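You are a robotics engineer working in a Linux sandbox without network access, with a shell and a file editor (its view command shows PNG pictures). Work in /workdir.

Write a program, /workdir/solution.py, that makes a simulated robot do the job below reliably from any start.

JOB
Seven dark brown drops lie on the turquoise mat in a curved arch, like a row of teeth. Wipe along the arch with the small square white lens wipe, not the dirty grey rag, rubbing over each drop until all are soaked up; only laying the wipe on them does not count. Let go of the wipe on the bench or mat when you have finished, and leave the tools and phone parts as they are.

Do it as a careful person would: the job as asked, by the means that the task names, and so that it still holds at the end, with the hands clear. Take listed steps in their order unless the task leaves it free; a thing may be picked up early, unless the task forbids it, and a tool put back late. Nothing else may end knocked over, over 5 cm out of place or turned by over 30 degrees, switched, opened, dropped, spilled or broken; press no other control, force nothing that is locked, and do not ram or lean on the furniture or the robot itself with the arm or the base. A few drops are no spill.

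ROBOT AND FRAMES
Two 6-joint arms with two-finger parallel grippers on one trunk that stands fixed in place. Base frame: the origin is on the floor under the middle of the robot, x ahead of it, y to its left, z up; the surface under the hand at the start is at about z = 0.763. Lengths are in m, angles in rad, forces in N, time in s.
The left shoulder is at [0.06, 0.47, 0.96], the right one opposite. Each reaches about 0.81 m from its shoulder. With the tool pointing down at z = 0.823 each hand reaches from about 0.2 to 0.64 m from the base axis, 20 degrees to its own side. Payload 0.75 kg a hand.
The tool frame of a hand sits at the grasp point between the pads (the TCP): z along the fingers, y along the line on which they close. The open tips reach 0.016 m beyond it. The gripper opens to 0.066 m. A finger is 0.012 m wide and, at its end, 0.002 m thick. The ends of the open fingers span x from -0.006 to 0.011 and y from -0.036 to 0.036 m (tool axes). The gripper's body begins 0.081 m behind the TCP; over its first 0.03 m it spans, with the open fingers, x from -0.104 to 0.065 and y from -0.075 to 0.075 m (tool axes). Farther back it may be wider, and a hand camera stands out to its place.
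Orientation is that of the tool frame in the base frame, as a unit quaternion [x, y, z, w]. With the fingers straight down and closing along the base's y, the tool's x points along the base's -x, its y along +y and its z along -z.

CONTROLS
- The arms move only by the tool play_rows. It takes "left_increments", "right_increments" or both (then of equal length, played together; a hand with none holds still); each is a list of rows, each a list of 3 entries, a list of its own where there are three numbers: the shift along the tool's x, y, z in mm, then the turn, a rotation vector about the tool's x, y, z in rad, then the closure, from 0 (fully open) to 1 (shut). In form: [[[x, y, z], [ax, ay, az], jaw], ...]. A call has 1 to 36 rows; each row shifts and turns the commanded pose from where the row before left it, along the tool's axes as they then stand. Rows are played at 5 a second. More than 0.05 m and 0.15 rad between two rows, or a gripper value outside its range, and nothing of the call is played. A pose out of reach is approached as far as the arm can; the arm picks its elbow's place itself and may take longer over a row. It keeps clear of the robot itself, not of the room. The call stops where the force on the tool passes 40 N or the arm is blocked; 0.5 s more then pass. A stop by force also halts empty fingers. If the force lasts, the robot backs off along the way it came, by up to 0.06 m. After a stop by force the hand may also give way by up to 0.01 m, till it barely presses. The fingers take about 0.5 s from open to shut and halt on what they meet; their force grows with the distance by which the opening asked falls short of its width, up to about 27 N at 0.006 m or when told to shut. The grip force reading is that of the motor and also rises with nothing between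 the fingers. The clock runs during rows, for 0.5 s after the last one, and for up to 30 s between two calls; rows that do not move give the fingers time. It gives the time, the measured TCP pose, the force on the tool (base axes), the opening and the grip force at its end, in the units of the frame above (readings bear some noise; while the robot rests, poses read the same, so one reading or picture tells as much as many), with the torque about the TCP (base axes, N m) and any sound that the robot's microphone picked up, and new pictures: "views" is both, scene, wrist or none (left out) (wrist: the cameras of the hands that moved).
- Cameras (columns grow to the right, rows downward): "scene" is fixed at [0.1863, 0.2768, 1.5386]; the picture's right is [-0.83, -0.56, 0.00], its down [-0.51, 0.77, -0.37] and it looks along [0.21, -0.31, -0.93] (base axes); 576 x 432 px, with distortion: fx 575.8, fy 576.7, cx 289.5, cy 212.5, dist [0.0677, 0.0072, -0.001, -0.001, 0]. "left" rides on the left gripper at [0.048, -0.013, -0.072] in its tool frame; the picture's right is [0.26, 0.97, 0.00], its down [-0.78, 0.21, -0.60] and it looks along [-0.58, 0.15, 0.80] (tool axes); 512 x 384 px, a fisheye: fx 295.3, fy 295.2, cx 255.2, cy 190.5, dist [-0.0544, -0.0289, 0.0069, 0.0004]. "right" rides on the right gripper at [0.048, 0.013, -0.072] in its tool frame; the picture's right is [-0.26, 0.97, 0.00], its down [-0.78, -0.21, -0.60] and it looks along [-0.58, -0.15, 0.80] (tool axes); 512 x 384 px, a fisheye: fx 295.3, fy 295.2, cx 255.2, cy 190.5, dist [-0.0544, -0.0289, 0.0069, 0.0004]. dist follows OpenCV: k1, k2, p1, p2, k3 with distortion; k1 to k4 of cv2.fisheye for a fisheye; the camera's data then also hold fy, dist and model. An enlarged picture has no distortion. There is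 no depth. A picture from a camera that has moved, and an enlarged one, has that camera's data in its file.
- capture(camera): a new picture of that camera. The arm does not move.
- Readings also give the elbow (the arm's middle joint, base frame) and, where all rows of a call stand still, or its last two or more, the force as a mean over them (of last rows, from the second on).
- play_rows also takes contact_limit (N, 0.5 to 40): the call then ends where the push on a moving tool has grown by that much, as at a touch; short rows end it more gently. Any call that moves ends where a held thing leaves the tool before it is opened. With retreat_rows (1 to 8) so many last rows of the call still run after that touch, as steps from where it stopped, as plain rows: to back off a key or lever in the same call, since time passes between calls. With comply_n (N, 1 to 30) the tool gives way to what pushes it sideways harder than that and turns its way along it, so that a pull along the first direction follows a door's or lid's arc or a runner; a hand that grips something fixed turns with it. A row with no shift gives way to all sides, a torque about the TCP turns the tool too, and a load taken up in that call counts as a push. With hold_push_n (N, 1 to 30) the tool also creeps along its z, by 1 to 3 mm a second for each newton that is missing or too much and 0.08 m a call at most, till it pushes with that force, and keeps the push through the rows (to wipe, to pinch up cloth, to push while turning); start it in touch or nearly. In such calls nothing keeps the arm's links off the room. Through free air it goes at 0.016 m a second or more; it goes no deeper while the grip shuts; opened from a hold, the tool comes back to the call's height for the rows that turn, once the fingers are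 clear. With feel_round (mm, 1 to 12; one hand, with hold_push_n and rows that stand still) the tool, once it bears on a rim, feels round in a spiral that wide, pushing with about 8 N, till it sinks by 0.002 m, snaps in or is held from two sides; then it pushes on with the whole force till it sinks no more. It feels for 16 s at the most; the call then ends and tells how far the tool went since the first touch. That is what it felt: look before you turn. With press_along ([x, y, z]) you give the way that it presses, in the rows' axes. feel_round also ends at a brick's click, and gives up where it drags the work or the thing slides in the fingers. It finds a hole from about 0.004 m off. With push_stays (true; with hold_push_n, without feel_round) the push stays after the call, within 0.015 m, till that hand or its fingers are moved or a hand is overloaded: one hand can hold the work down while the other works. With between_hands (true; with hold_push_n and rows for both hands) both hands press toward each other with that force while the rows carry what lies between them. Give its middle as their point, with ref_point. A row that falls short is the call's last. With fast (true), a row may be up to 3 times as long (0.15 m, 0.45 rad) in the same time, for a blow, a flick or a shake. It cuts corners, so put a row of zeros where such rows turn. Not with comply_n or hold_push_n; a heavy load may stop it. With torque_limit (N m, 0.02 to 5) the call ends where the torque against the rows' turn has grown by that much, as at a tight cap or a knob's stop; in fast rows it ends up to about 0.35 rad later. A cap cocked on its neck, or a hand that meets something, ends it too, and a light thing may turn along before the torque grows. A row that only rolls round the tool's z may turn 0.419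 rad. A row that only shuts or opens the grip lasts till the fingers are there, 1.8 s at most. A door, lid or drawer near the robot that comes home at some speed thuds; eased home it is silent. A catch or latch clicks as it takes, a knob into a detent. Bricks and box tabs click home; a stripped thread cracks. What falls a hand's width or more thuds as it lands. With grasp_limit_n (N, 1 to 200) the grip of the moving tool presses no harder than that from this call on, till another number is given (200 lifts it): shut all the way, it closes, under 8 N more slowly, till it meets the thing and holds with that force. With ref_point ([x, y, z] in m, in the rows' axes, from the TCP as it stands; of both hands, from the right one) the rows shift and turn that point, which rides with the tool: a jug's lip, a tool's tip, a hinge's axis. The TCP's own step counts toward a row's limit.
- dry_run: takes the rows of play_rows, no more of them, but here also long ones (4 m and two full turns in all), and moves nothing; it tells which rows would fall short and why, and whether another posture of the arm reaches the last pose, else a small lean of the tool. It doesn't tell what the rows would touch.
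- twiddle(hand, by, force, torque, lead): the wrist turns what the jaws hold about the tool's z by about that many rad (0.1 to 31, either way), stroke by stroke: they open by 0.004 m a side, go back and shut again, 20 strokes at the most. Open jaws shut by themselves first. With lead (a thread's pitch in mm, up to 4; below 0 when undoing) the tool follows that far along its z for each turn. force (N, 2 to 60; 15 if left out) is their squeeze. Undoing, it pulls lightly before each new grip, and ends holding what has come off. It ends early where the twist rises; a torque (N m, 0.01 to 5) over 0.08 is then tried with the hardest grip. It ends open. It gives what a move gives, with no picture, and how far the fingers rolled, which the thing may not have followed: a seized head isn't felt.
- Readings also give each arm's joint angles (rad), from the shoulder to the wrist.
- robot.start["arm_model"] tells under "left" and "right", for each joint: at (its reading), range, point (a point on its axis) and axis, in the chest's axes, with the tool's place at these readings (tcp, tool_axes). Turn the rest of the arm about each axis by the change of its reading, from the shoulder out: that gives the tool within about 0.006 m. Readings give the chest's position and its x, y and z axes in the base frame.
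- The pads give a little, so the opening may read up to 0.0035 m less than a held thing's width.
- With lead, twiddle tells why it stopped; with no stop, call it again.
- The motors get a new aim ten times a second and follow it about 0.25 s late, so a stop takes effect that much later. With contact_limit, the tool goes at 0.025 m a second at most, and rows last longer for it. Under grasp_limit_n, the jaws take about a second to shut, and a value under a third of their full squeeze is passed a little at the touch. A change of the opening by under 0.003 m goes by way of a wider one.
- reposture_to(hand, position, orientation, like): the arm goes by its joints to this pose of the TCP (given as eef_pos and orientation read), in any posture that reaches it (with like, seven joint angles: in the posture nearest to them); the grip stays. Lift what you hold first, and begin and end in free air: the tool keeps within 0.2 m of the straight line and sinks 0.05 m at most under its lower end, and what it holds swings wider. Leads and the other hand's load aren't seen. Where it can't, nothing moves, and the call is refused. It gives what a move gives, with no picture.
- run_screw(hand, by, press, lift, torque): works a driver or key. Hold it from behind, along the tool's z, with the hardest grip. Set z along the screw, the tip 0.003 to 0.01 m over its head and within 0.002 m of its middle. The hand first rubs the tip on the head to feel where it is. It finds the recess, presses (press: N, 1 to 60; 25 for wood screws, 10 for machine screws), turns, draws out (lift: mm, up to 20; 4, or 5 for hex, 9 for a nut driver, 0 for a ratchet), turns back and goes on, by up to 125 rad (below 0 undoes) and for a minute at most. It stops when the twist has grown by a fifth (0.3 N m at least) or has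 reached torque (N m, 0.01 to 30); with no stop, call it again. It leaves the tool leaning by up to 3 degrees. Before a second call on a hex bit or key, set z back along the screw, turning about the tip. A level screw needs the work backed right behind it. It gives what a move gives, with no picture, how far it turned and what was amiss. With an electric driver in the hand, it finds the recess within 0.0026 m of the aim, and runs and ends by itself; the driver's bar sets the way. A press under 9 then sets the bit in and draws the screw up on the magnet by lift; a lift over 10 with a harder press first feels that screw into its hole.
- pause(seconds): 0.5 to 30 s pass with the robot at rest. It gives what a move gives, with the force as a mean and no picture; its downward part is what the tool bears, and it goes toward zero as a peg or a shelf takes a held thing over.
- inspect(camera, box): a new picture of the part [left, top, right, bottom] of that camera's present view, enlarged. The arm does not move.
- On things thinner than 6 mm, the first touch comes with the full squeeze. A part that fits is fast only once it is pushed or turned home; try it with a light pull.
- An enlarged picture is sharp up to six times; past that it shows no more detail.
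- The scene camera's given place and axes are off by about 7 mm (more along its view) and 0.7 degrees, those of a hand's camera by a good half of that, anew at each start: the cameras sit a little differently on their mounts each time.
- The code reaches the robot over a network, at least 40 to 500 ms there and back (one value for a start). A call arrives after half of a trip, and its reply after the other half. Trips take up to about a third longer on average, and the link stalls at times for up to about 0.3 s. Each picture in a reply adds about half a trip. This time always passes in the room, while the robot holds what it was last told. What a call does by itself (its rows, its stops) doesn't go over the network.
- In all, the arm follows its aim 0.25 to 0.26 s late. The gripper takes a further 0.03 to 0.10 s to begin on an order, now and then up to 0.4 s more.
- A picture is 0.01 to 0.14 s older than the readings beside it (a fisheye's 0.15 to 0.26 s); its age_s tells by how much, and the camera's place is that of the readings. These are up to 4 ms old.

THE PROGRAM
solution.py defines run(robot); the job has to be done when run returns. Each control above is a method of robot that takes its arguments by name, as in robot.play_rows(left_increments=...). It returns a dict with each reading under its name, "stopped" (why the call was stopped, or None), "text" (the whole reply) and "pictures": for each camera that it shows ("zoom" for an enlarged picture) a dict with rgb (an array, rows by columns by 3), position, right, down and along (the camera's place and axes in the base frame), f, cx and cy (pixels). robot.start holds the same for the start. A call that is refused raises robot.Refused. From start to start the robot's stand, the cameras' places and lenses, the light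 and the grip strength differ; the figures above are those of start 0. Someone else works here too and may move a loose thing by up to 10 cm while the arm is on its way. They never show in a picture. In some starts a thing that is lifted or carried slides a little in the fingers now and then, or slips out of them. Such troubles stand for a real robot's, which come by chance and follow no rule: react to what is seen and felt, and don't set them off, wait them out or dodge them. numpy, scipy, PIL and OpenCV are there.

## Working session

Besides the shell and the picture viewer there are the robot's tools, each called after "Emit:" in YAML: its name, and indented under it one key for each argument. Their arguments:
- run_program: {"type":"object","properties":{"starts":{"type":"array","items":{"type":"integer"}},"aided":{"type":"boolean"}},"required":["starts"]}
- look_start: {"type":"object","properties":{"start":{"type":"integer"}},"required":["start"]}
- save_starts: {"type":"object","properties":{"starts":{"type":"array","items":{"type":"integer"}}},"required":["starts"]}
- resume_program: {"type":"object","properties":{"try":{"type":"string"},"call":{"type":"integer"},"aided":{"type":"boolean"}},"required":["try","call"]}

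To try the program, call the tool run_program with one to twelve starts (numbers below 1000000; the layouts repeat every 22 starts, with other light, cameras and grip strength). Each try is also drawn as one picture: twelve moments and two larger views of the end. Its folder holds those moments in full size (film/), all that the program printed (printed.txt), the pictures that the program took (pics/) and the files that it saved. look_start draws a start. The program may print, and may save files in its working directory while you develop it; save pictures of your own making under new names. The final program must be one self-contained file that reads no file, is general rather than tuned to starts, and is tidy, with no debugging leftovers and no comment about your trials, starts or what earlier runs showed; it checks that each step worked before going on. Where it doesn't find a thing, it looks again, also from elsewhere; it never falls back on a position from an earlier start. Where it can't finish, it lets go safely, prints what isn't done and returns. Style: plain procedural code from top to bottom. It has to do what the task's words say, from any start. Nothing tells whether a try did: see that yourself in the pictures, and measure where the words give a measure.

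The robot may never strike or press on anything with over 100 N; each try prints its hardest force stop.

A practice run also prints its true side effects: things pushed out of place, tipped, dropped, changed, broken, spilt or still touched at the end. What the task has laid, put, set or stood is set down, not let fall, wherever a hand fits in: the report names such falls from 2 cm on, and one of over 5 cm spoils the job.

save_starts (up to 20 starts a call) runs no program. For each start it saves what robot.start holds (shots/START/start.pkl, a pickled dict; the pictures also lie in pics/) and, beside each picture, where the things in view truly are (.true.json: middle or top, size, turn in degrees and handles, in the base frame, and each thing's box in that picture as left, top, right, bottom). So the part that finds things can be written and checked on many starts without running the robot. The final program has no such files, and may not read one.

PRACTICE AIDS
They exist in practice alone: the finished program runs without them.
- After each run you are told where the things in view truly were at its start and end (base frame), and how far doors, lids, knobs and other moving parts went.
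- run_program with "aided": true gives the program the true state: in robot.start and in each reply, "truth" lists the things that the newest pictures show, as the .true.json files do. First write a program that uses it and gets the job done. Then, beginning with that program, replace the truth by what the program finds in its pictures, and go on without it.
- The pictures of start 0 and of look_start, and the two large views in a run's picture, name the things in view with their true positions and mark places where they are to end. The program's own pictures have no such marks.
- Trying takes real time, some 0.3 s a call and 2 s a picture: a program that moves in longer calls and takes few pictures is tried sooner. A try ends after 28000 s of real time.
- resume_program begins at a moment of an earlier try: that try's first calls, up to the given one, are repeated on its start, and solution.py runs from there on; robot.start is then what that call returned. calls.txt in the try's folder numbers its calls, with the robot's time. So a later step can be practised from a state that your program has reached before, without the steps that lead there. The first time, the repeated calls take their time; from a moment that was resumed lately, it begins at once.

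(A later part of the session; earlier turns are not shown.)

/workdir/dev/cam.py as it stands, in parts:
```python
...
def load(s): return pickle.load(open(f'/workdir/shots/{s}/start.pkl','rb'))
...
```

View /tmp/m.png

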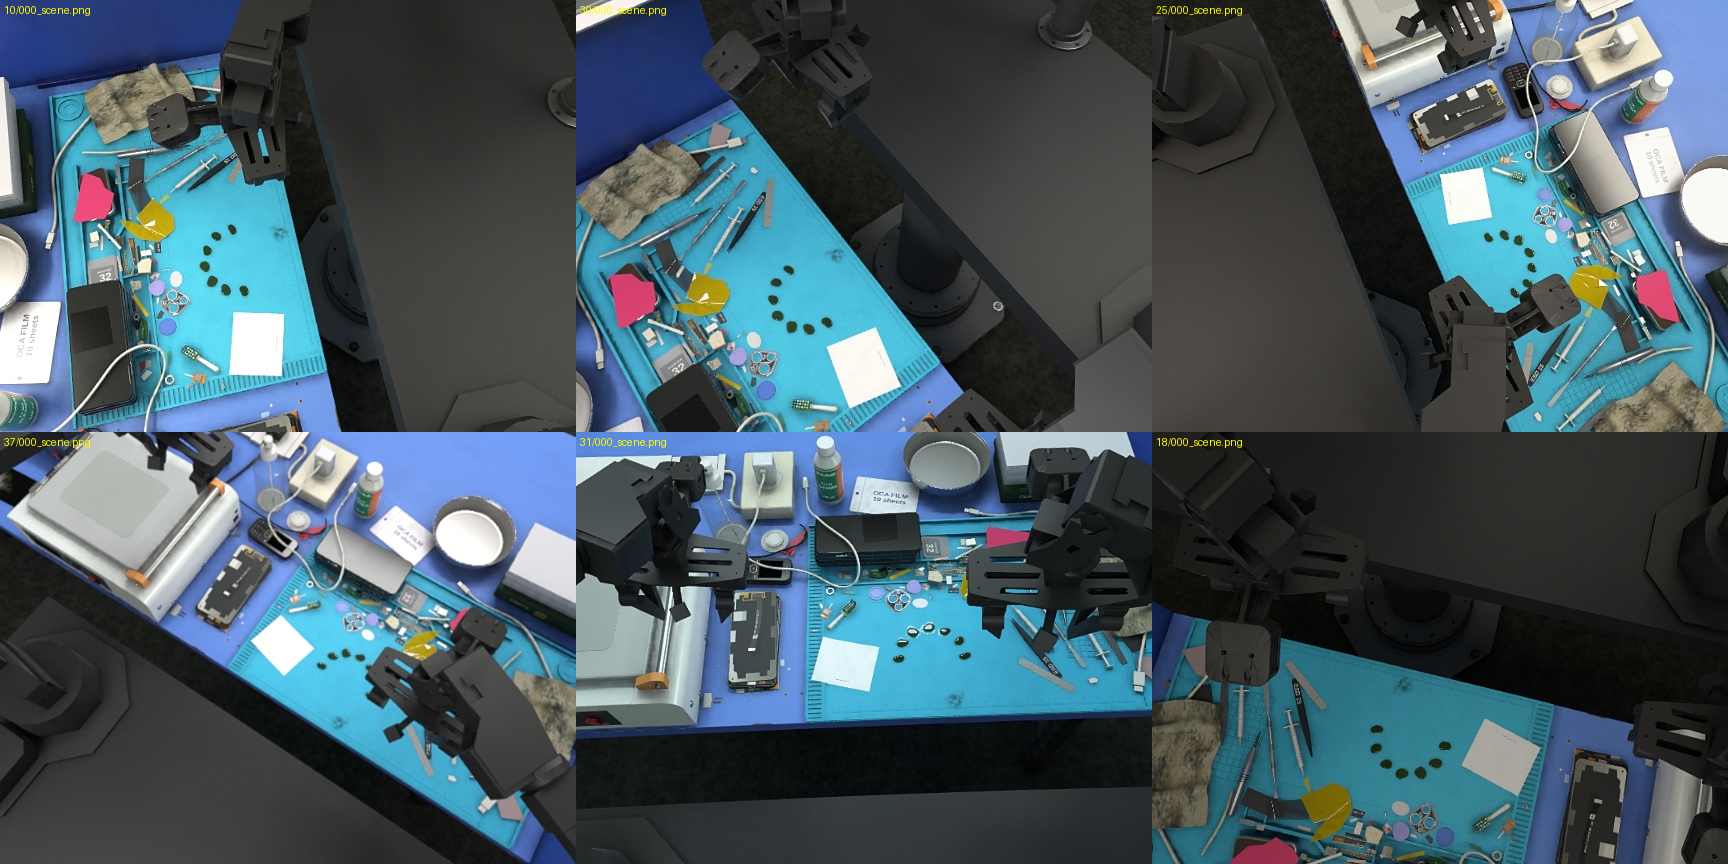

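```bash
cd /workdir; for d in 009_start7 009_start0 012_start0 006_start7 006_start10 006_start11 006_start5; do echo == $d; cat runs/$d/log.txt runs/$d/printed.txt 2>/dev/null | grep -v "^ *wipe" | head -14 | cut -c1-150; done; sed -n 1,14p runs/015_start7/calls.txt
```

```text
== 009_start7
variant 3
R t 4.3 p [ 0.3216 -0.1197  0.8704] aim-p [ -0.2  -2.6 -10.4] F [2.2, 3.2, 6.8] open 0.0659 g 0.1 stop None
touch t 14.3 p [0.3453 0.2398 0.7813] aim-p [-4.2 -0.8  8. ] F [2.4, 0.2, 12.2] open 0.0502 g 0.4 stop None
close t 20.3 p [0.3447 0.2397 0.7797] aim-p [-3.6 -0.7  9.6] F [0.8, -0.4, 11.7] open 0.0001 g 4.9 stop None
lift t 21.9 p [0.3375 0.2446 0.8037] aim-p [ 3.6 -5.6  5.3] F [-2.4, 0.4, -9.0] open 0.0001 g 4.6 stop None
touch t 28.8 p [0.3471 0.2399 0.7819] aim-p [-4.5  0.1  2.2] F [0.6, 1.4, 12.9] open 0.0503 g 0.1 stop None
close t 30.8 p [0.347  0.2396 0.7799] aim-p [-4.4  0.4  4.2] F [-2.7, 2.3, 11.3] open 0.0019 g 21.9 stop None
lift t 32.3 p [0.3395 0.2449 0.8023] aim-p [ 3.1 -4.9  6.7] F [-2.4, 2.4, -9.5] open 0.0019 g 22.0 stop None
PINCHED 1
lim t 33.8 p [0.3403 0.245  0.8028] aim-p [ 2.3 -5.   6.2] F [0.6, 0.1, -8.6] open 0.0022 g 2.3 stop None
hov t 39.8 p [0.3438 0.1626 0.7912] aim-p [ 0.5 -1.5 -4.3] F [-10.9, 9.6, 1.7] open 0.0022 g 2.0 stop None
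hov t 45.1 p [0.3701 0.1563 0.7915] aim-p [ 0.2 -1.7 -4.6] F [-11.1, 8.7, 2.4] open 0.0022 g 2.0 stop None
hov t 50.7 p [0.3872 0.1403 0.7906] aim-p [ 0.4 -2.6 -3.7] F [-12.0, 11.3, 2.3] open 0.0022 g 2.2 stop None
hov t 57.2 p [0.395  0.1127 0.7869] aim-p [-2.1 -4.  -3.7] F [-11.4, 13.0, 3.0] open 0.0022 g 2.0 stop None
== 009_start0
variant 0
R t 4.6 p [ 0.3722 -0.1701  0.8685] aim-p [-0.8 -2.2 -8.5] F [3.7, 1.9, 6.7] open 0.066 g 0.0 stop None
touch t 15.7 p [0.3963 0.1891 0.7808] aim-p [-4.2  0.7  7.9] F [1.6, -0.5, 10.2] open 0.0499 g 0.4 stop None
close t 17.3 p [0.3966 0.1891 0.7789] aim-p [-4.5  0.7  9.8] F [-0.6, -0.1, 9.0] open 0.0 g 19.0 stop None
lift t 19.3 p [0.3889 0.1948 0.7983] aim-p [ 3.2 -5.  10.7] F [1.0, -0.7, -8.7] open 0.0 g 19.5 stop None
touch t 27.6 p [0.3967 0.1895 0.7815] aim-p [-5.2  1.1  4.6] F [-0.8, 1.6, 9.4] open 0.0496 g 0.0 stop None
close t 29.4 p [0.3966 0.1895 0.7784] aim-p [-5.1  1.1  7.7] F [-4.8, 5.5, 12.4] open 0.0 g 21.3 stop None
lift t 31.4 p [0.3877 0.1956 0.7958] aim-p [ 3.8 -5.  13.2] F [-0.5, 1.9, -8.7] open 0.0 g 21.5 stop None
touch t 39.6 p [0.3955 0.1897 0.7796] aim-p [-3.1  1.2  8.8] F [2.6, -2.9, 10.5] open 0.0497 g 0.0 stop None
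close t 45.9 p [0.3954 0.1891 0.7789] aim-p [-3.   1.8  9.5] F [-4.4, 3.2, 12.2] open 0.0025 g 4.5 stop None
lift t 47.9 p [0.3875 0.1964 0.7958] aim-p [ 4.9 -5.5 13.2] F [0.3, -0.2, -9.3] open 0.0017 g 2.4 stop None
PINCHED 2
touch t 57.9 p [0.3768 0.1159 0.7784] aim-p [-4.2 -1.6  4.1] F [1.5, -1.2, 6.8] open 0.0017 g 2.6 stop None
slide err [-1.5 -1.5] t 60.3 p [0.3928 0.1096 0.7784] aim-p [ 3.1 -1.7  4.1] F [-16.6, 14.1, 6.8] open 0.0017 g 2.4 stop None
== 012_start0
variant 0
R t 4.6 p [ 0.3722 -0.1704  0.8686] aim-p [-0.8 -1.9 -8.6] F [3.6, 2.0, 6.7] open 0.066 g 0.0 stop None
touch t 15.7 p [0.3969 0.1889 0.7808] aim-p [-4.8  0.3  8.2] F [-0.2, 1.1, 11.1] open 0.0501 g 0.0 stop None
close t 17.3 p [0.3964 0.1893 0.7787] aim-p [-4.3 -0.1 10.3] F [-4.8, 6.4, 9.4] open 0.0003 g 19.3 stop None
lift t 19.3 p [0.3882 0.1956 0.7962] aim-p [ 3.9 -6.4 12.8] F [-1.5, 3.5, -9.0] open 0.0003 g 19.1 stop None
touch t 27.6 p [0.3963 0.1905 0.782 ] aim-p [-5.   1.   4.7] F [-0.2, 0.5, 10.1] open 0.0499 g 0.2 stop None
close t 30.0 p [0.3961 0.1904 0.7782] aim-p [-4.8  1.1  8.5] F [0.4, 1.6, 13.9] open 0.0002 g 21.2 stop None
lift t 32.0 p [0.3879 0.1958 0.797 ] aim-p [ 3.4 -4.3 12. ] F [1.7, -0.7, -8.6] open 0.0002 g 20.8 stop None
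touch t 39.7 p [0.3958 0.1895 0.7799] aim-p [-2.9  0.6  8.4] F [-0.1, -0.7, 9.9] open 0.0497 g 0.7 stop None
close t 45.9 p [0.396  0.1882 0.7792] aim-p [-3.1  1.9  9.1] F [0.2, -1.1, 12.0] open 0.0019 g 5.2 stop None
lift t 47.7 p [0.3881 0.1957 0.7962] aim-p [ 4.8 -5.6 12.8] F [1.8, -0.7, -8.7] open 0.0018 g 4.1 stop None
PINCHED 2
touch t 57.6 p [0.3758 0.116  0.7785] aim-p [-3.7 -1.7  4. ] F [0.7, -1.1, 7.2] open 0.0018 g 3.8 stop None
slide err [-1.1 -1.6] t 61.8 p [0.3932 0.1095 0.7784] aim-p [ 3.2 -1.6  4.1] F [-15.6, 14.4, 7.5] open 0.0018 g 3.4 stop None
== 006_start7
variant 3
R t 4.3 p [ 0.3213 -0.1191  0.8708] aim-p [  0.1  -3.2 -10.8] F [1.9, 3.5, 6.8] open 0.0659 g 0.1 stop None
touch t 15.9 p [0.3488 0.2397 0.781 ] aim-p [-4.6  0.3  8. ] F [0.2, 1.1, 7.9] open 0.046 g 0.3 stop None
close t 18.8 p [0.3487 0.2395 0.78  ] aim-p [-4.5  0.5  9. ] F [-2.4, 1.4, 12.0] open 0.0337 g 0.1 stop None
close t 20.0 p [0.3495 0.2399 0.78  ] aim-p [-5.3  0.1  9. ] F [-3.7, 3.8, 8.8] open 0.0231 g 3.1 stop None
close t 21.3 p [0.3495 0.2398 0.7801] aim-p [-5.3  0.2  8.9] F [1.3, -0.2, 1.9] open 0.0138 g 0.0 stop stopped in row 1 (left hand): the held thing le
close t 23.3 p [0.3504 0.2395 0.7798] aim-p [-6.2  0.5  9.2] F [-1.8, 0.3, 13.6] open 0.0014 g 21.9 stop None
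lift t 25.5 p [0.3445 0.2439 0.8077] aim-p [-0.3 -3.9  6.3] F [-0.7, 1.2, -9.3] open 0.0014 g 21.5 stop None
touch t 34.5 p [0.3463 0.1601 0.7799] aim-p [-8.7  1.2  0.5] F [2.8, -0.7, 8.7] open 0.0014 g 22.2 stop None
lift t 39.4 p [0.3398 0.167  0.8054] aim-p [-2.2 -5.7  8.6] F [-1.7, 1.9, -8.7] open 0.0014 g 21.8 stop None
touch t 47.7 p [0.3725 0.1557 0.7801] aim-p [-8.9  1.  -0.3] F [0.8, 3.0, 7.6] open 0.0014 g 22.1 stop None
lift t 52.7 p [0.3661 0.1624 0.8057] aim-p [-2.5 -5.7  8.3] F [3.5, -3.5, -7.7] open 0.0014 g 22.3 stop None
touch t 62.9 p [0.3856 0.1373 0.78  ] aim-p [-6.2 -1.   2.5] F [-7.7, 8.5, 7.2] open 0.0014 g 21.8 stop None
lift t 67.9 p [0.3809 0.1423 0.8024] aim-p [-1.5 -6.  11.6] F [-1.5, 1.9, -7.7] open 0.0014 g 21.9 stop None
== 006_start10
variant 4
R t 4.3 p [ 0.322  -0.1196  0.869 ] aim-p [-0.6 -2.7 -9. ] F [0.7, 2.0, 4.8] open 0.0659 g 0.0 stop None
touch t 15.0 p [0.3483 0.2401 0.7799] aim-p [-4.3 -0.2 10. ] F [2.6, -0.3, 7.5] open 0.0214 g 0.0 stop None
close t 16.8 p [0.3483 0.2403 0.7799] aim-p [-4.3 -0.4 10. ] F [-1.0, 2.0, 8.0] open 0.016 g 0.1 stop None
close t 18.1 p [0.3483 0.2397 0.7798] aim-p [-4.3  0.2 10.1] F [-1.3, 0.9, 8.9] open 0.0102 g 0.0 stop None
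close t 19.1 p [0.3484 0.2388 0.7797] aim-p [-4.4  1.1 10.2] F [3.2, -3.7, 10.7] open 0.0048 g 0.1 stop None
close t 20.2 p [0.3486 0.2389 0.7796] aim-p [-4.6  1.  10.3] F [4.1, -4.2, 11.3] open 0.0 g 18.8 stop None
lift t 22.1 p [0.3404 0.2459 0.8081] aim-p [ 3.6 -6.   5.9] F [-1.5, 1.9, -9.5] open 0.0 g 18.6 stop None
touch t 32.9 p [0.3318 0.1637 0.7787] aim-p [-3.2 -1.6  3.7] F [0.7, 0.7, 8.2] open 0.0 g 18.9 stop None
slide err [3. 0.] t 35.6 p [0.3473 0.1611 0.7798] aim-p [-0.3 -2.8  2.6] F [-9.4, 9.0, 3.2] open 0.0 g 19.1 stop None
slide err [-1.2 -1.7] t 38.7 p [0.3691 0.1529 0.7788] aim-p [ 0.8 -1.5  3.6] F [-12.1, 10.5, 6.4] open 0.0 g 18.0 stop None
slide err [-1. -1.] t 42.0 p [0.3866 0.1367 0.7786] aim-p [ 0.6 -2.7  3.8] F [-14.7, 14.1, 8.2] open 0.0 g 18.5 stop None
slide err [0.7 0.5] t 45.3 p [0.3957 0.1131 0.7786] aim-p [-2.7 -5.1  3.8] F [-9.5, 12.6, 8.1] open 0.0 g 18.5 stop None
slide err [-0.5  2.4] t 48.6 p [0.3871 0.0915 0.7785] aim-p [-6.1 -7.5  3.9] F [-7.0, 12.8, 4.0] open 0.0 g 18.7 stop None
== 006_start11
variant 5
R t 4.0 p [ 0.3732 -0.1199  0.8666] aim-p [-1.8 -2.4 -6.6] F [2.9, 3.1, 5.5] open 0.0662 g 0.1 stop None
touch t 12.8 p [0.399  0.2398 0.7813] aim-p [-3.9  0.8  7.3] F [-1.2, 1.4, 12.7] open 0.0207 g 0.1 stop None
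slide err [0.5 1.4] t 16.0 p [0.3861 0.2036 0.7817] aim-p [-6.4 -6.3  6.9] F [-7.6, 13.8, 10.3] open 0.02 g 0.2 stop None
slide err [ 0.5 -0.3] t 18.8 p [0.3818 0.164  0.7821] aim-p [-5.6 -6.2  6.5] F [-7.9, 13.8, 8.1] open 0.02 g 0.0 stop None
slide err [-2.4 -3.1] t 20.6 p [0.3919 0.158  0.782 ] aim-p [3.4 1.5 6.6] F [-14.9, 9.6, 7.4] open 0.021 g 0.4 stop None
slide err [-0.7 -0.6] t 23.0 p [0.4196 0.154  0.7821] aim-p [4.2 2.7 6.5] F [-17.0, 9.3, 7.8] open 0.021 g 0.1 stop None
slide err [2.4 1.4] t 25.2 p [0.44   0.1391 0.7822] aim-p [ 0.3 -2.   6.4] F [-15.3, 13.8, 8.9] open 0.0204 g 0.1 stop None
slide err [2.8 2.7] t 27.6 p [0.4478 0.1153 0.7826] aim-p [-5.8 -6.6  6. ] F [-13.2, 16.6, 7.2] open 0.0202 g 0.0 stop None
slide err [0.7 2.1] t 30.1 p [0.4383 0.0912 0.7828] aim-p [-9.8 -8.4  5.8] F [-10.1, 17.5, 8.6] open 0.0202 g 0.0 stop None
slide err [-1.3 -0.1] t 32.5 p [0.4187 0.0696 0.7831] aim-p [-10.2  -7.2   5.5] F [-9.1, 17.8, 7.1] open 0.0206 g 0.0 stop None
slide err [7.3 3.1] t 34.7 p [0.4022 0.067  0.783 ] aim-p [-19.5  -7.2   5.6] F [19.5, -10.4, 9.6] open 0.0202 g 0.0 stop None
slide err [2.1 0.6] t 36.7 p [0.3844 0.0616 0.7832] aim-p [-21.4  -8.1   5.4] F [17.6, -8.3, 9.7] open 0.02 g 0.1 stop None
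slide err [-5.5 -5.6] t 41.6 p [0.3518 0.0754 0.7832] aim-p [-13.5   3.2   5.4] F [16.1, -15.6, 8.2] open 0.021 g 0.9 stop None
== 006_start5
variant 2
R t 4.2 p [ 0.3727 -0.12    0.8692] aim-p [-1.3 -2.3 -9.2] F [2.4, 3.0, 5.3] open 0.0657 g 0.0 stop None
touch t 13.2 p [0.3981 0.2412 0.7803] aim-p [-4.5 -2.3  7.9] F [1.7, 0.4, 13.9] open 0.0455 g 0.1 stop None
close t 18.9 p [0.3969 0.2388 0.7804] aim-p [-3.3  0.1  7.8] F [-4.8, 1.1, 10.0] open 0.0349 g 0.2 stop None
close t 20.4 p [0.3959 0.2365 0.7801] aim-p [-2.3  2.4  8.1] F [-2.3, -1.9, 10.0] open 0.0234 g 0.8 stop None
close t 22.7 p [0.3964 0.237  0.7797] aim-p [-2.8  1.9  8.5] F [-1.6, -2.6, 11.6] open 0.0118 g 1.0 stop None
close t 24.8 p [0.3968 0.2383 0.7795] aim-p [-3.2  0.6  8.7] F [-0.5, 0.0, 10.7] open 0.0 g 26.1 stop None
lift t 26.6 p [0.3895 0.245  0.8034] aim-p [ 4.1 -6.1 10.6] F [-1.5, 0.6, -9.8] open 0.0 g 25.7 stop None
hover t 30.6 p [0.3809 0.1633 0.7836] aim-p [-5.3 -1.4 -6.4] F [3.8, -2.2, 5.4] open 0.0 g 26.0 stop None
hov t 32.0 p [0.3885 0.162  0.7821] aim-p [ 0.5 -2.3 -4.5] F [-12.4, 10.3, 3.9] open 0.0 g 25.9 stop None
hov t 34.5 p [0.4198 0.1551 0.7835] aim-p [ 1.  -2.8 -4.7] F [-13.6, 11.6, 2.2] open 0.0 g 25.6 stop None
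hov t 36.7 p [0.4387 0.1394 0.7827] aim-p [-0.1 -4.5 -3.4] F [-15.3, 12.9, 2.7] open 0.0 g 26.1 stop None
hov t 38.9 p [0.4468 0.1132 0.7821] aim-p [-1.9 -5.1 -1.8] F [-14.6, 15.5, 2.6] open 0.0 g 25.8 stop None
hov t 41.1 p [0.4377 0.0893 0.7847] aim-p [-2.  -5.3 -3.2] F [-15.5, 16.6, 1.7] open 0.0 g 25.7 stop None
1 2.9 s play_rows
2 4.3 s play_rows
3 5.6 s pause
4 5.8 s capture
5 8.5 s play_rows
6 9.5 s play_rows
7 10.5 s play_rows
8 12.5 s play_rows
9 14.1 s play_rows
10 20.0 s play_rows
11 21.6 s play_rows
12 23.0 s play_rows
13 24.0 s play_rows
14 25.0 s play_rows
```

```bash
cd /workdir; cat > dev/main.py <<'E'
"""Wipe the arch of drops off the repair mat with the white lens wipe (left hand)."""
import cv2
import numpy as np
from scipy.spatial.transform import Rotation

MAT_Z = 0.763
TOUCH_Z = MAT_Z + 0.016                 # TCP height with the fingertips on the mat
HOP_Z = TOUCH_Z + 0.035                 # TCP height between strokes
LOOK_Z = TOUCH_Z + 0.09                 # TCP height from which the hand camera sees the whole wipe
DOWN = np.diag([-1.0, 1.0, -1.0])       # fingers down, closing along the base's y
SHOULDER = np.array([0.06, 0.47])
RIGHT_PARK = [0.19, -0.18, 1.05]
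LEFT_PARKS = [[0.36, 0.42, 1.0], [0.22, 0.3, 1.05], [0.42, 0.5, 1.05]]
SLACK = 0.0075                          # how far joint friction makes the tool trail its command
DROPS = 7

CELL = 0.0005                           # maps of the bench: columns run along x, rows along y
ORIGIN = np.array([0.15, -0.2])
GRID = ORIGIN + CELL * np.dstack(np.meshgrid(np.arange(1000), np.arange(1400)))
def log(*a):  # DEV
    with open('log.txt', 'a') as f: print(*[np.round(x, 4).tolist() if isinstance(x, np.ndarray) else x for x in a], file=f)  # DEV


# ---------------------------------------------------------------- seeing

def cells(points):
    """Column and row in the maps of base-frame points."""
    return np.clip(np.rint((np.asarray(points) - ORIGIN) / CELL), 0, [999, 1399]).astype(np.int32)


def value_at(field, points):
    index = cells(points)
    return field[index[..., 1], index[..., 0]]


def disc(width):
    size = int(width / CELL) | 1
    return cv2.getStructuringElement(cv2.MORPH_ELLIPSE, (size, size))


def project(picture, points):
    """Pixels at which points on the mat appear in a picture."""
    rays = np.concatenate([points, np.full_like(points[..., :1], MAT_Z)], -1) - picture["position"]
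    x, y, z = (rays @ np.asarray(picture[axis]) for axis in ("right", "down", "along"))
    radius = np.maximum(np.hypot(x, y), 1e-9)
    angle = np.minimum(np.arctan2(radius, z), 1.2)
    k = picture.get("dist")
    if picture.get("model") == "fisheye":
        bent = angle * np.polyval([*k[::-1], 1], angle ** 2)
    elif k is not None:
        bent = np.tan(angle) * np.polyval([k[4], k[1], k[0], 1], np.tan(angle) ** 2)
    else:
        bent = np.tan(angle)
    return np.stack([picture["cx"] + picture["f"] * bent * x / radius,
                     picture["cy"] + picture.get("fy", picture["f"]) * bent * y / radius], -1)


def top_view(picture, shift=0.0):
    """Map of a picture's colours as multiples of the mat's colour; zero where nothing is seen."""
    pixels = project(picture, GRID - shift).astype(np.float32)
    view = cv2.remap(picture["rgb"].astype(np.float32), pixels[..., 0], pixels[..., 1], cv2.INTER_LINEAR)
    view = cv2.GaussianBlur(view, (0, 0), 1.0)
    r, g, b = view.transpose(2, 0, 1)
    turquoise = (g > 1.5 * r) & (b > 1.5 * r) & (g > 0.74 * b) & (b > 0.9 * g) & (g > 45)
    if turquoise.sum() < 2000:
        return np.zeros_like(view), np.zeros_like(view)
    return view, view / np.median(view[turquoise], axis=0)


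def find_liquid(view):
    """Pools of liquid as rows of x, y and area, the largest first, and the mask of mat free of things."""
    r, g, b = view[1].transpose(2, 0, 1)
    mat = (g > 0.3) & (g > 0.78 * b) & (g < 1.12 * b) & (r < 1.5 * g)
    brown = (g >= 1.12 * b) & (b < 0.75) & (r < 1.6 * g)
    _, labels, stats, middles = cv2.connectedComponentsWithStats((~mat).astype(np.uint8))
    area = stats[:, cv2.CC_STAT_AREA] * CELL ** 2
    share = np.bincount(labels.ravel(), brown.ravel()) / np.maximum(stats[:, cv2.CC_STAT_AREA], 1)
    liquid = (area > 3e-6) & (area < 6e-4) & (share > np.where(area < 3e-4, 0.25, 0.6))
    free = mat | (liquid | (area < 1.5e-5))[labels]
    pools = np.column_stack([ORIGIN + CELL * middles[liquid], area[liquid]])
    return pools[np.argsort(-pools[:, 2])], free


def find_arch(pools):
    """The longest chain of drop-sized pools, in order from its left end to its right."""
    drops = pools[(pools[:, 2] > 6e-5) & (pools[:, 2] < 3.5e-4), :2]
    if len(drops) < 3:
        return drops[:0]
    linked = np.linalg.norm(drops[:, None] - drops, axis=2) < 0.036
    linked = np.linalg.matrix_power(linked, len(drops))
    drops = drops[linked[np.argmax(linked.sum(axis=1))]]
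    angles = np.arctan2(*(drops - drops.mean(axis=0)).T)
    order = np.argsort(angles)
    gaps = np.diff(angles[order], append=angles[order[0]] + 2 * np.pi)
    drops = np.roll(drops[order], -1 - np.argmax(gaps), axis=0)
    return drops if drops[0, 1] > drops[-1, 1] else drops[::-1]


def find_wipe(view, near, clear):
    """Middle of the wipe: a white square, or a pale crumpled thing on ground that was clear before."""
    r, _, b = view[0].transpose(2, 0, 1)
    pale = (r > 0.78 * b) & (b > 0.5 * r) & (view[1][..., 0] > 1.4)
    pale = cv2.morphologyEx(pale.astype(np.uint8), cv2.MORPH_OPEN, disc(0.009))
    outlines = cv2.findContours(pale, cv2.RETR_EXTERNAL, cv2.CHAIN_APPROX_SIMPLE)[0]
    for outline in sorted(outlines, key=cv2.contourArea, reverse=True):
        area = cv2.contourArea(outline) * CELL ** 2
        if not 1.2e-4 < area < 9e-3:
            continue
        moments = cv2.moments(outline)
        middle = ORIGIN + CELL * np.array([moments["m10"], moments["m01"]]) / moments["m00"]
        sides = CELL * np.array(cv2.minAreaRect(outline)[1])
        white = value_at(view[1], middle)[1] > 0.95
        square = area > max(3.5e-3, 0.75 * sides.prod()) and sides.max() < 1.5 * sides.min()
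        if np.linalg.norm(middle - near) < 0.25 and (white and square or value_at(clear, middle)):
            cv2.fillConvexPoly(clear, cv2.convexHull(outline), 1)
            return middle
    return None
E
cat > dev/t_see.py <<'E'
import sys,pickle,json,glob,time; sys.path.insert(0,'/workdir/dev')
from main import *
np.set_printoptions(precision=3,suppress=True,linewidth=200)
for s in range(40):
    r=pickle.load(open(f'/workdir/shots/{s}/start.pkl','rb'))
    t=json.load(open(glob.glob(f'/workdir/shots/{s}/pics/*scene*.true.json')[0]))['things']
    w=np.array([x['centre'] for x in t if x['name']=='lens wipe'][0][:2])
    t0=time.time(); v=top_view(r['pictures']['scene']); P,free=find_liquid(v); A=find_arch(P); 
    W=find_wipe(v,A.mean(0),np.zeros(free.shape,np.uint8))
    print(s,len(P),len(A),'area',(P[:,2]*1e6).round().astype(int)[:10],'arch err',(A.mean(0)-w-[0.0314,-0.1273])*1000,'wipe',None if W is None else (W-w)*1000,round(time.time()-t0,2), bool(np.all(np.diff(A[:,1])<0)))
E
python3 dev/t_see.py
```

```text
0 7 7 area [209 193 192 157 156 155 145] arch err [5.534 5.035] wipe [5.544 4.746] 0.42 True
1 7 7 area [228 215 211 176 176 171 162] arch err [ 11.412 -14.426] wipe [ 11.916 -10.838] 0.34 True
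2 7 7 area [196 180 180 145 142 135 128] arch err [15.205 12.107] wipe [14.096 13.9  ] 0.29 True
3 8 7 area [226 211 205 168 166 165 158 100] arch err [ 11.089 -16.996] wipe [ 10.808 -13.006] 0.28 True
4 7 7 area [192 168 165 134 132 131 128] arch err [-0.282 13.058] wipe [ 0.122 15.678] 0.26 True
5 7 7 area [200 182 180 151 140 140 130] arch err [ 5.557 -7.2  ] wipe [ 5.32  -4.449] 0.28 True
6 8 7 area [194 180 178 144 138 138 129  85] arch err [-4.667  0.526] wipe [-3.486  1.607] 0.27 True
7 7 7 area [208 192 192 154 150 146 141] arch err [-6.336  3.806] wipe [-5.509  5.881] 0.27 True
8 7 7 area [223 192 192 153 147 145 135] arch err [2.125 2.911] wipe [2.964 4.66 ] 0.27 True
9 7 7 area [227 209 201 166 164 156 155] arch err [18.983  7.92 ] wipe [19.655 12.731] 0.27 True
10 7 7 area [224 204 203 170 168 165 153] arch err [-8.185 -7.724] wipe [-8.1   -4.846] 0.26 True
11 7 7 area [199 176 175 139 137 131 128] arch err [ 4.246 -0.457] wipe [3.712 1.341] 0.25 True
12 7 7 area [212 194 193 160 157 153 151] arch err [ 1.145 -7.91 ] wipe [-0.489 -3.266] 0.25 True
13 7 7 area [235 222 198 172 160 160 158] arch err [ 19.02  -12.206] wipe [19.203 -8.883] 0.26 True
14 7 7 area [207 188 184 153 152 147 146] arch err [ 4.08  -3.194] wipe [ 4.793 -1.195] 0.27 True
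15 7 7 area [215 195 193 161 154 153 143] arch err [ -8.593 -15.761] wipe [ -8.751 -13.142] 0.33 True
16 7 7 area [222 207 206 170 169 169 157] arch err [6.269 5.495] wipe [ 4.397 10.066] 0.26 True
17 7 7 area [191 174 174 139 136 133 126] arch err [-2.807  0.78 ] wipe [-3.028  0.752] 0.25 True
18 7 7 area [225 208 207 173 172 167 157] arch err [ -7.171 -10.263] wipe [-8.399 -7.979] 0.28 True
19 7 7 area [208 198 189 163 154 150 148] arch err [-12.887   7.964] wipe [-11.504   9.706] 0.26 True
20 4 4 area [222 205 199 169] arch err [18.321 33.204] wipe [13.155  6.685] 0.27 True
21 7 7 area [213 200 193 160 157 157 151] arch err [-11.359  -5.163] wipe [-10.624  -2.7  ] 0.28 True
22 7 7 area [227 208 204 168 167 164 155] arch err [19.261  2.245] wipe [16.865  5.501] 0.27 True
23 7 7 area [201 182 179 153 150 146 134] arch err [4.246 5.155] wipe [4.25  9.545] 0.33 True
24 7 7 area [212 195 188 162 154 147 142] arch err [ 3.96  -0.235] wipe [4.98  6.179] 0.27 True
25 5 5 area [218 201 201 167 160] arch err [ 3.736 10.402] wipe [-0.766 -4.061] 0.27 True
26 7 7 area [207 191 188 155 150 145 139] arch err [ -3.408 -11.492] wipe [-6.194 -8.281] 0.27 True
27 7 7 area [231 204 200 157 153 146 139] arch err [-11.954   5.725] wipe [-11.525   8.292] 0.26 True
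28 7 7 area [200 186 181 149 142 139 135] arch err [-3.28  -6.877] wipe [-4.015 -4.731] 0.27 True
29 6 6 area [202 182 180 151 146 141] arch err [4.496 4.862] wipe [-1.945 -0.764] 0.26 True
30 7 7 area [226 208 205 173 168 166 153] arch err [11.579 -1.945] wipe [ 8.779 -0.145] 0.2 True
31 6 3 area [270 185 176 152 149 147] arch err [-7.181 22.116] wipe [ -4.643 -15.017] 0.24 True
32 8 7 area [207 195 191 162 158 156 150  82] arch err [5.587 4.685] wipe [6.783 7.162] 0.22 True
33 6 6 area [208 191 182 152 148 148] arch err [17.511 -0.421] wipe [14.176 -3.823] 0.2 True
34 7 7 area [219 204 200 171 168 166 157] arch err [-11.611   7.824] wipe [-10.753   9.534] 0.21 True
35 7 7 area [228 206 206 170 168 164 150] arch err [-1.511  0.317] wipe [-2.952  2.354] 0.21 True
36 7 7 area [237 216 214 178 177 173 168] arch err [ 4.11 -5.84] wipe [ 4.078 -4.849] 0.2 True
37 4 4 area [192 177 168 134] arch err [ 4.293 30.504] wipe [1.792 4.866] 0.2 True
38 6 6 area [227 206 202 170 167 167] arch err [ 4.57  -1.839] wipe [ 1.715 -6.738] 0.2 True
39 7 7 area [229 214 210 180 168 167 155] arch err [ 3.746 11.287] wipe [ 3.694 15.1  ] 0.19 True
```

```bash
cd /workdir; python3 - <<'E'
import sys,pickle; sys.path.insert(0,'dev')
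from main import *
from PIL import Image
T=[]
for s in (31,3,18):
    r=pickle.load(open(f'shots/{s}/start.pkl','rb'))
    v=top_view(r['pictures']['scene']); P,free=find_liquid(v); print(s,P.round(3)[:,:2].tolist())
    a=v[0].clip(0,255).astype(np.uint8); b=a.copy(); b[~free]=[255,0,0]
    for p in P: cv2.circle(b,tuple(cells(p[:2]).tolist()),12,(255,255,0),2)
    T.append(np.vstack([x[250:1000,230:830].transpose(1,0,2)[::-1,::-1] for x in (a,b)]))
Image.fromarray(np.hstack(T)).resize((1800,960)).save('/tmp/m.png')
E
```

```text
31 [[0.436, 0.071], [0.417, 0.088], [0.435, 0.023], [0.39, 0.095], [0.418, 0.001], [0.392, -0.004]]
3 [[0.449, 0.071], [0.456, 0.046], [0.432, 0.089], [0.405, 0.096], [0.449, 0.021], [0.431, 0.001], [0.405, -0.005], [0.528, 0.168]]
18 [[0.431, 0.128], [0.438, 0.103], [0.413, 0.145], [0.387, 0.152], [0.431, 0.079], [0.413, 0.059], [0.387, 0.053]]
```

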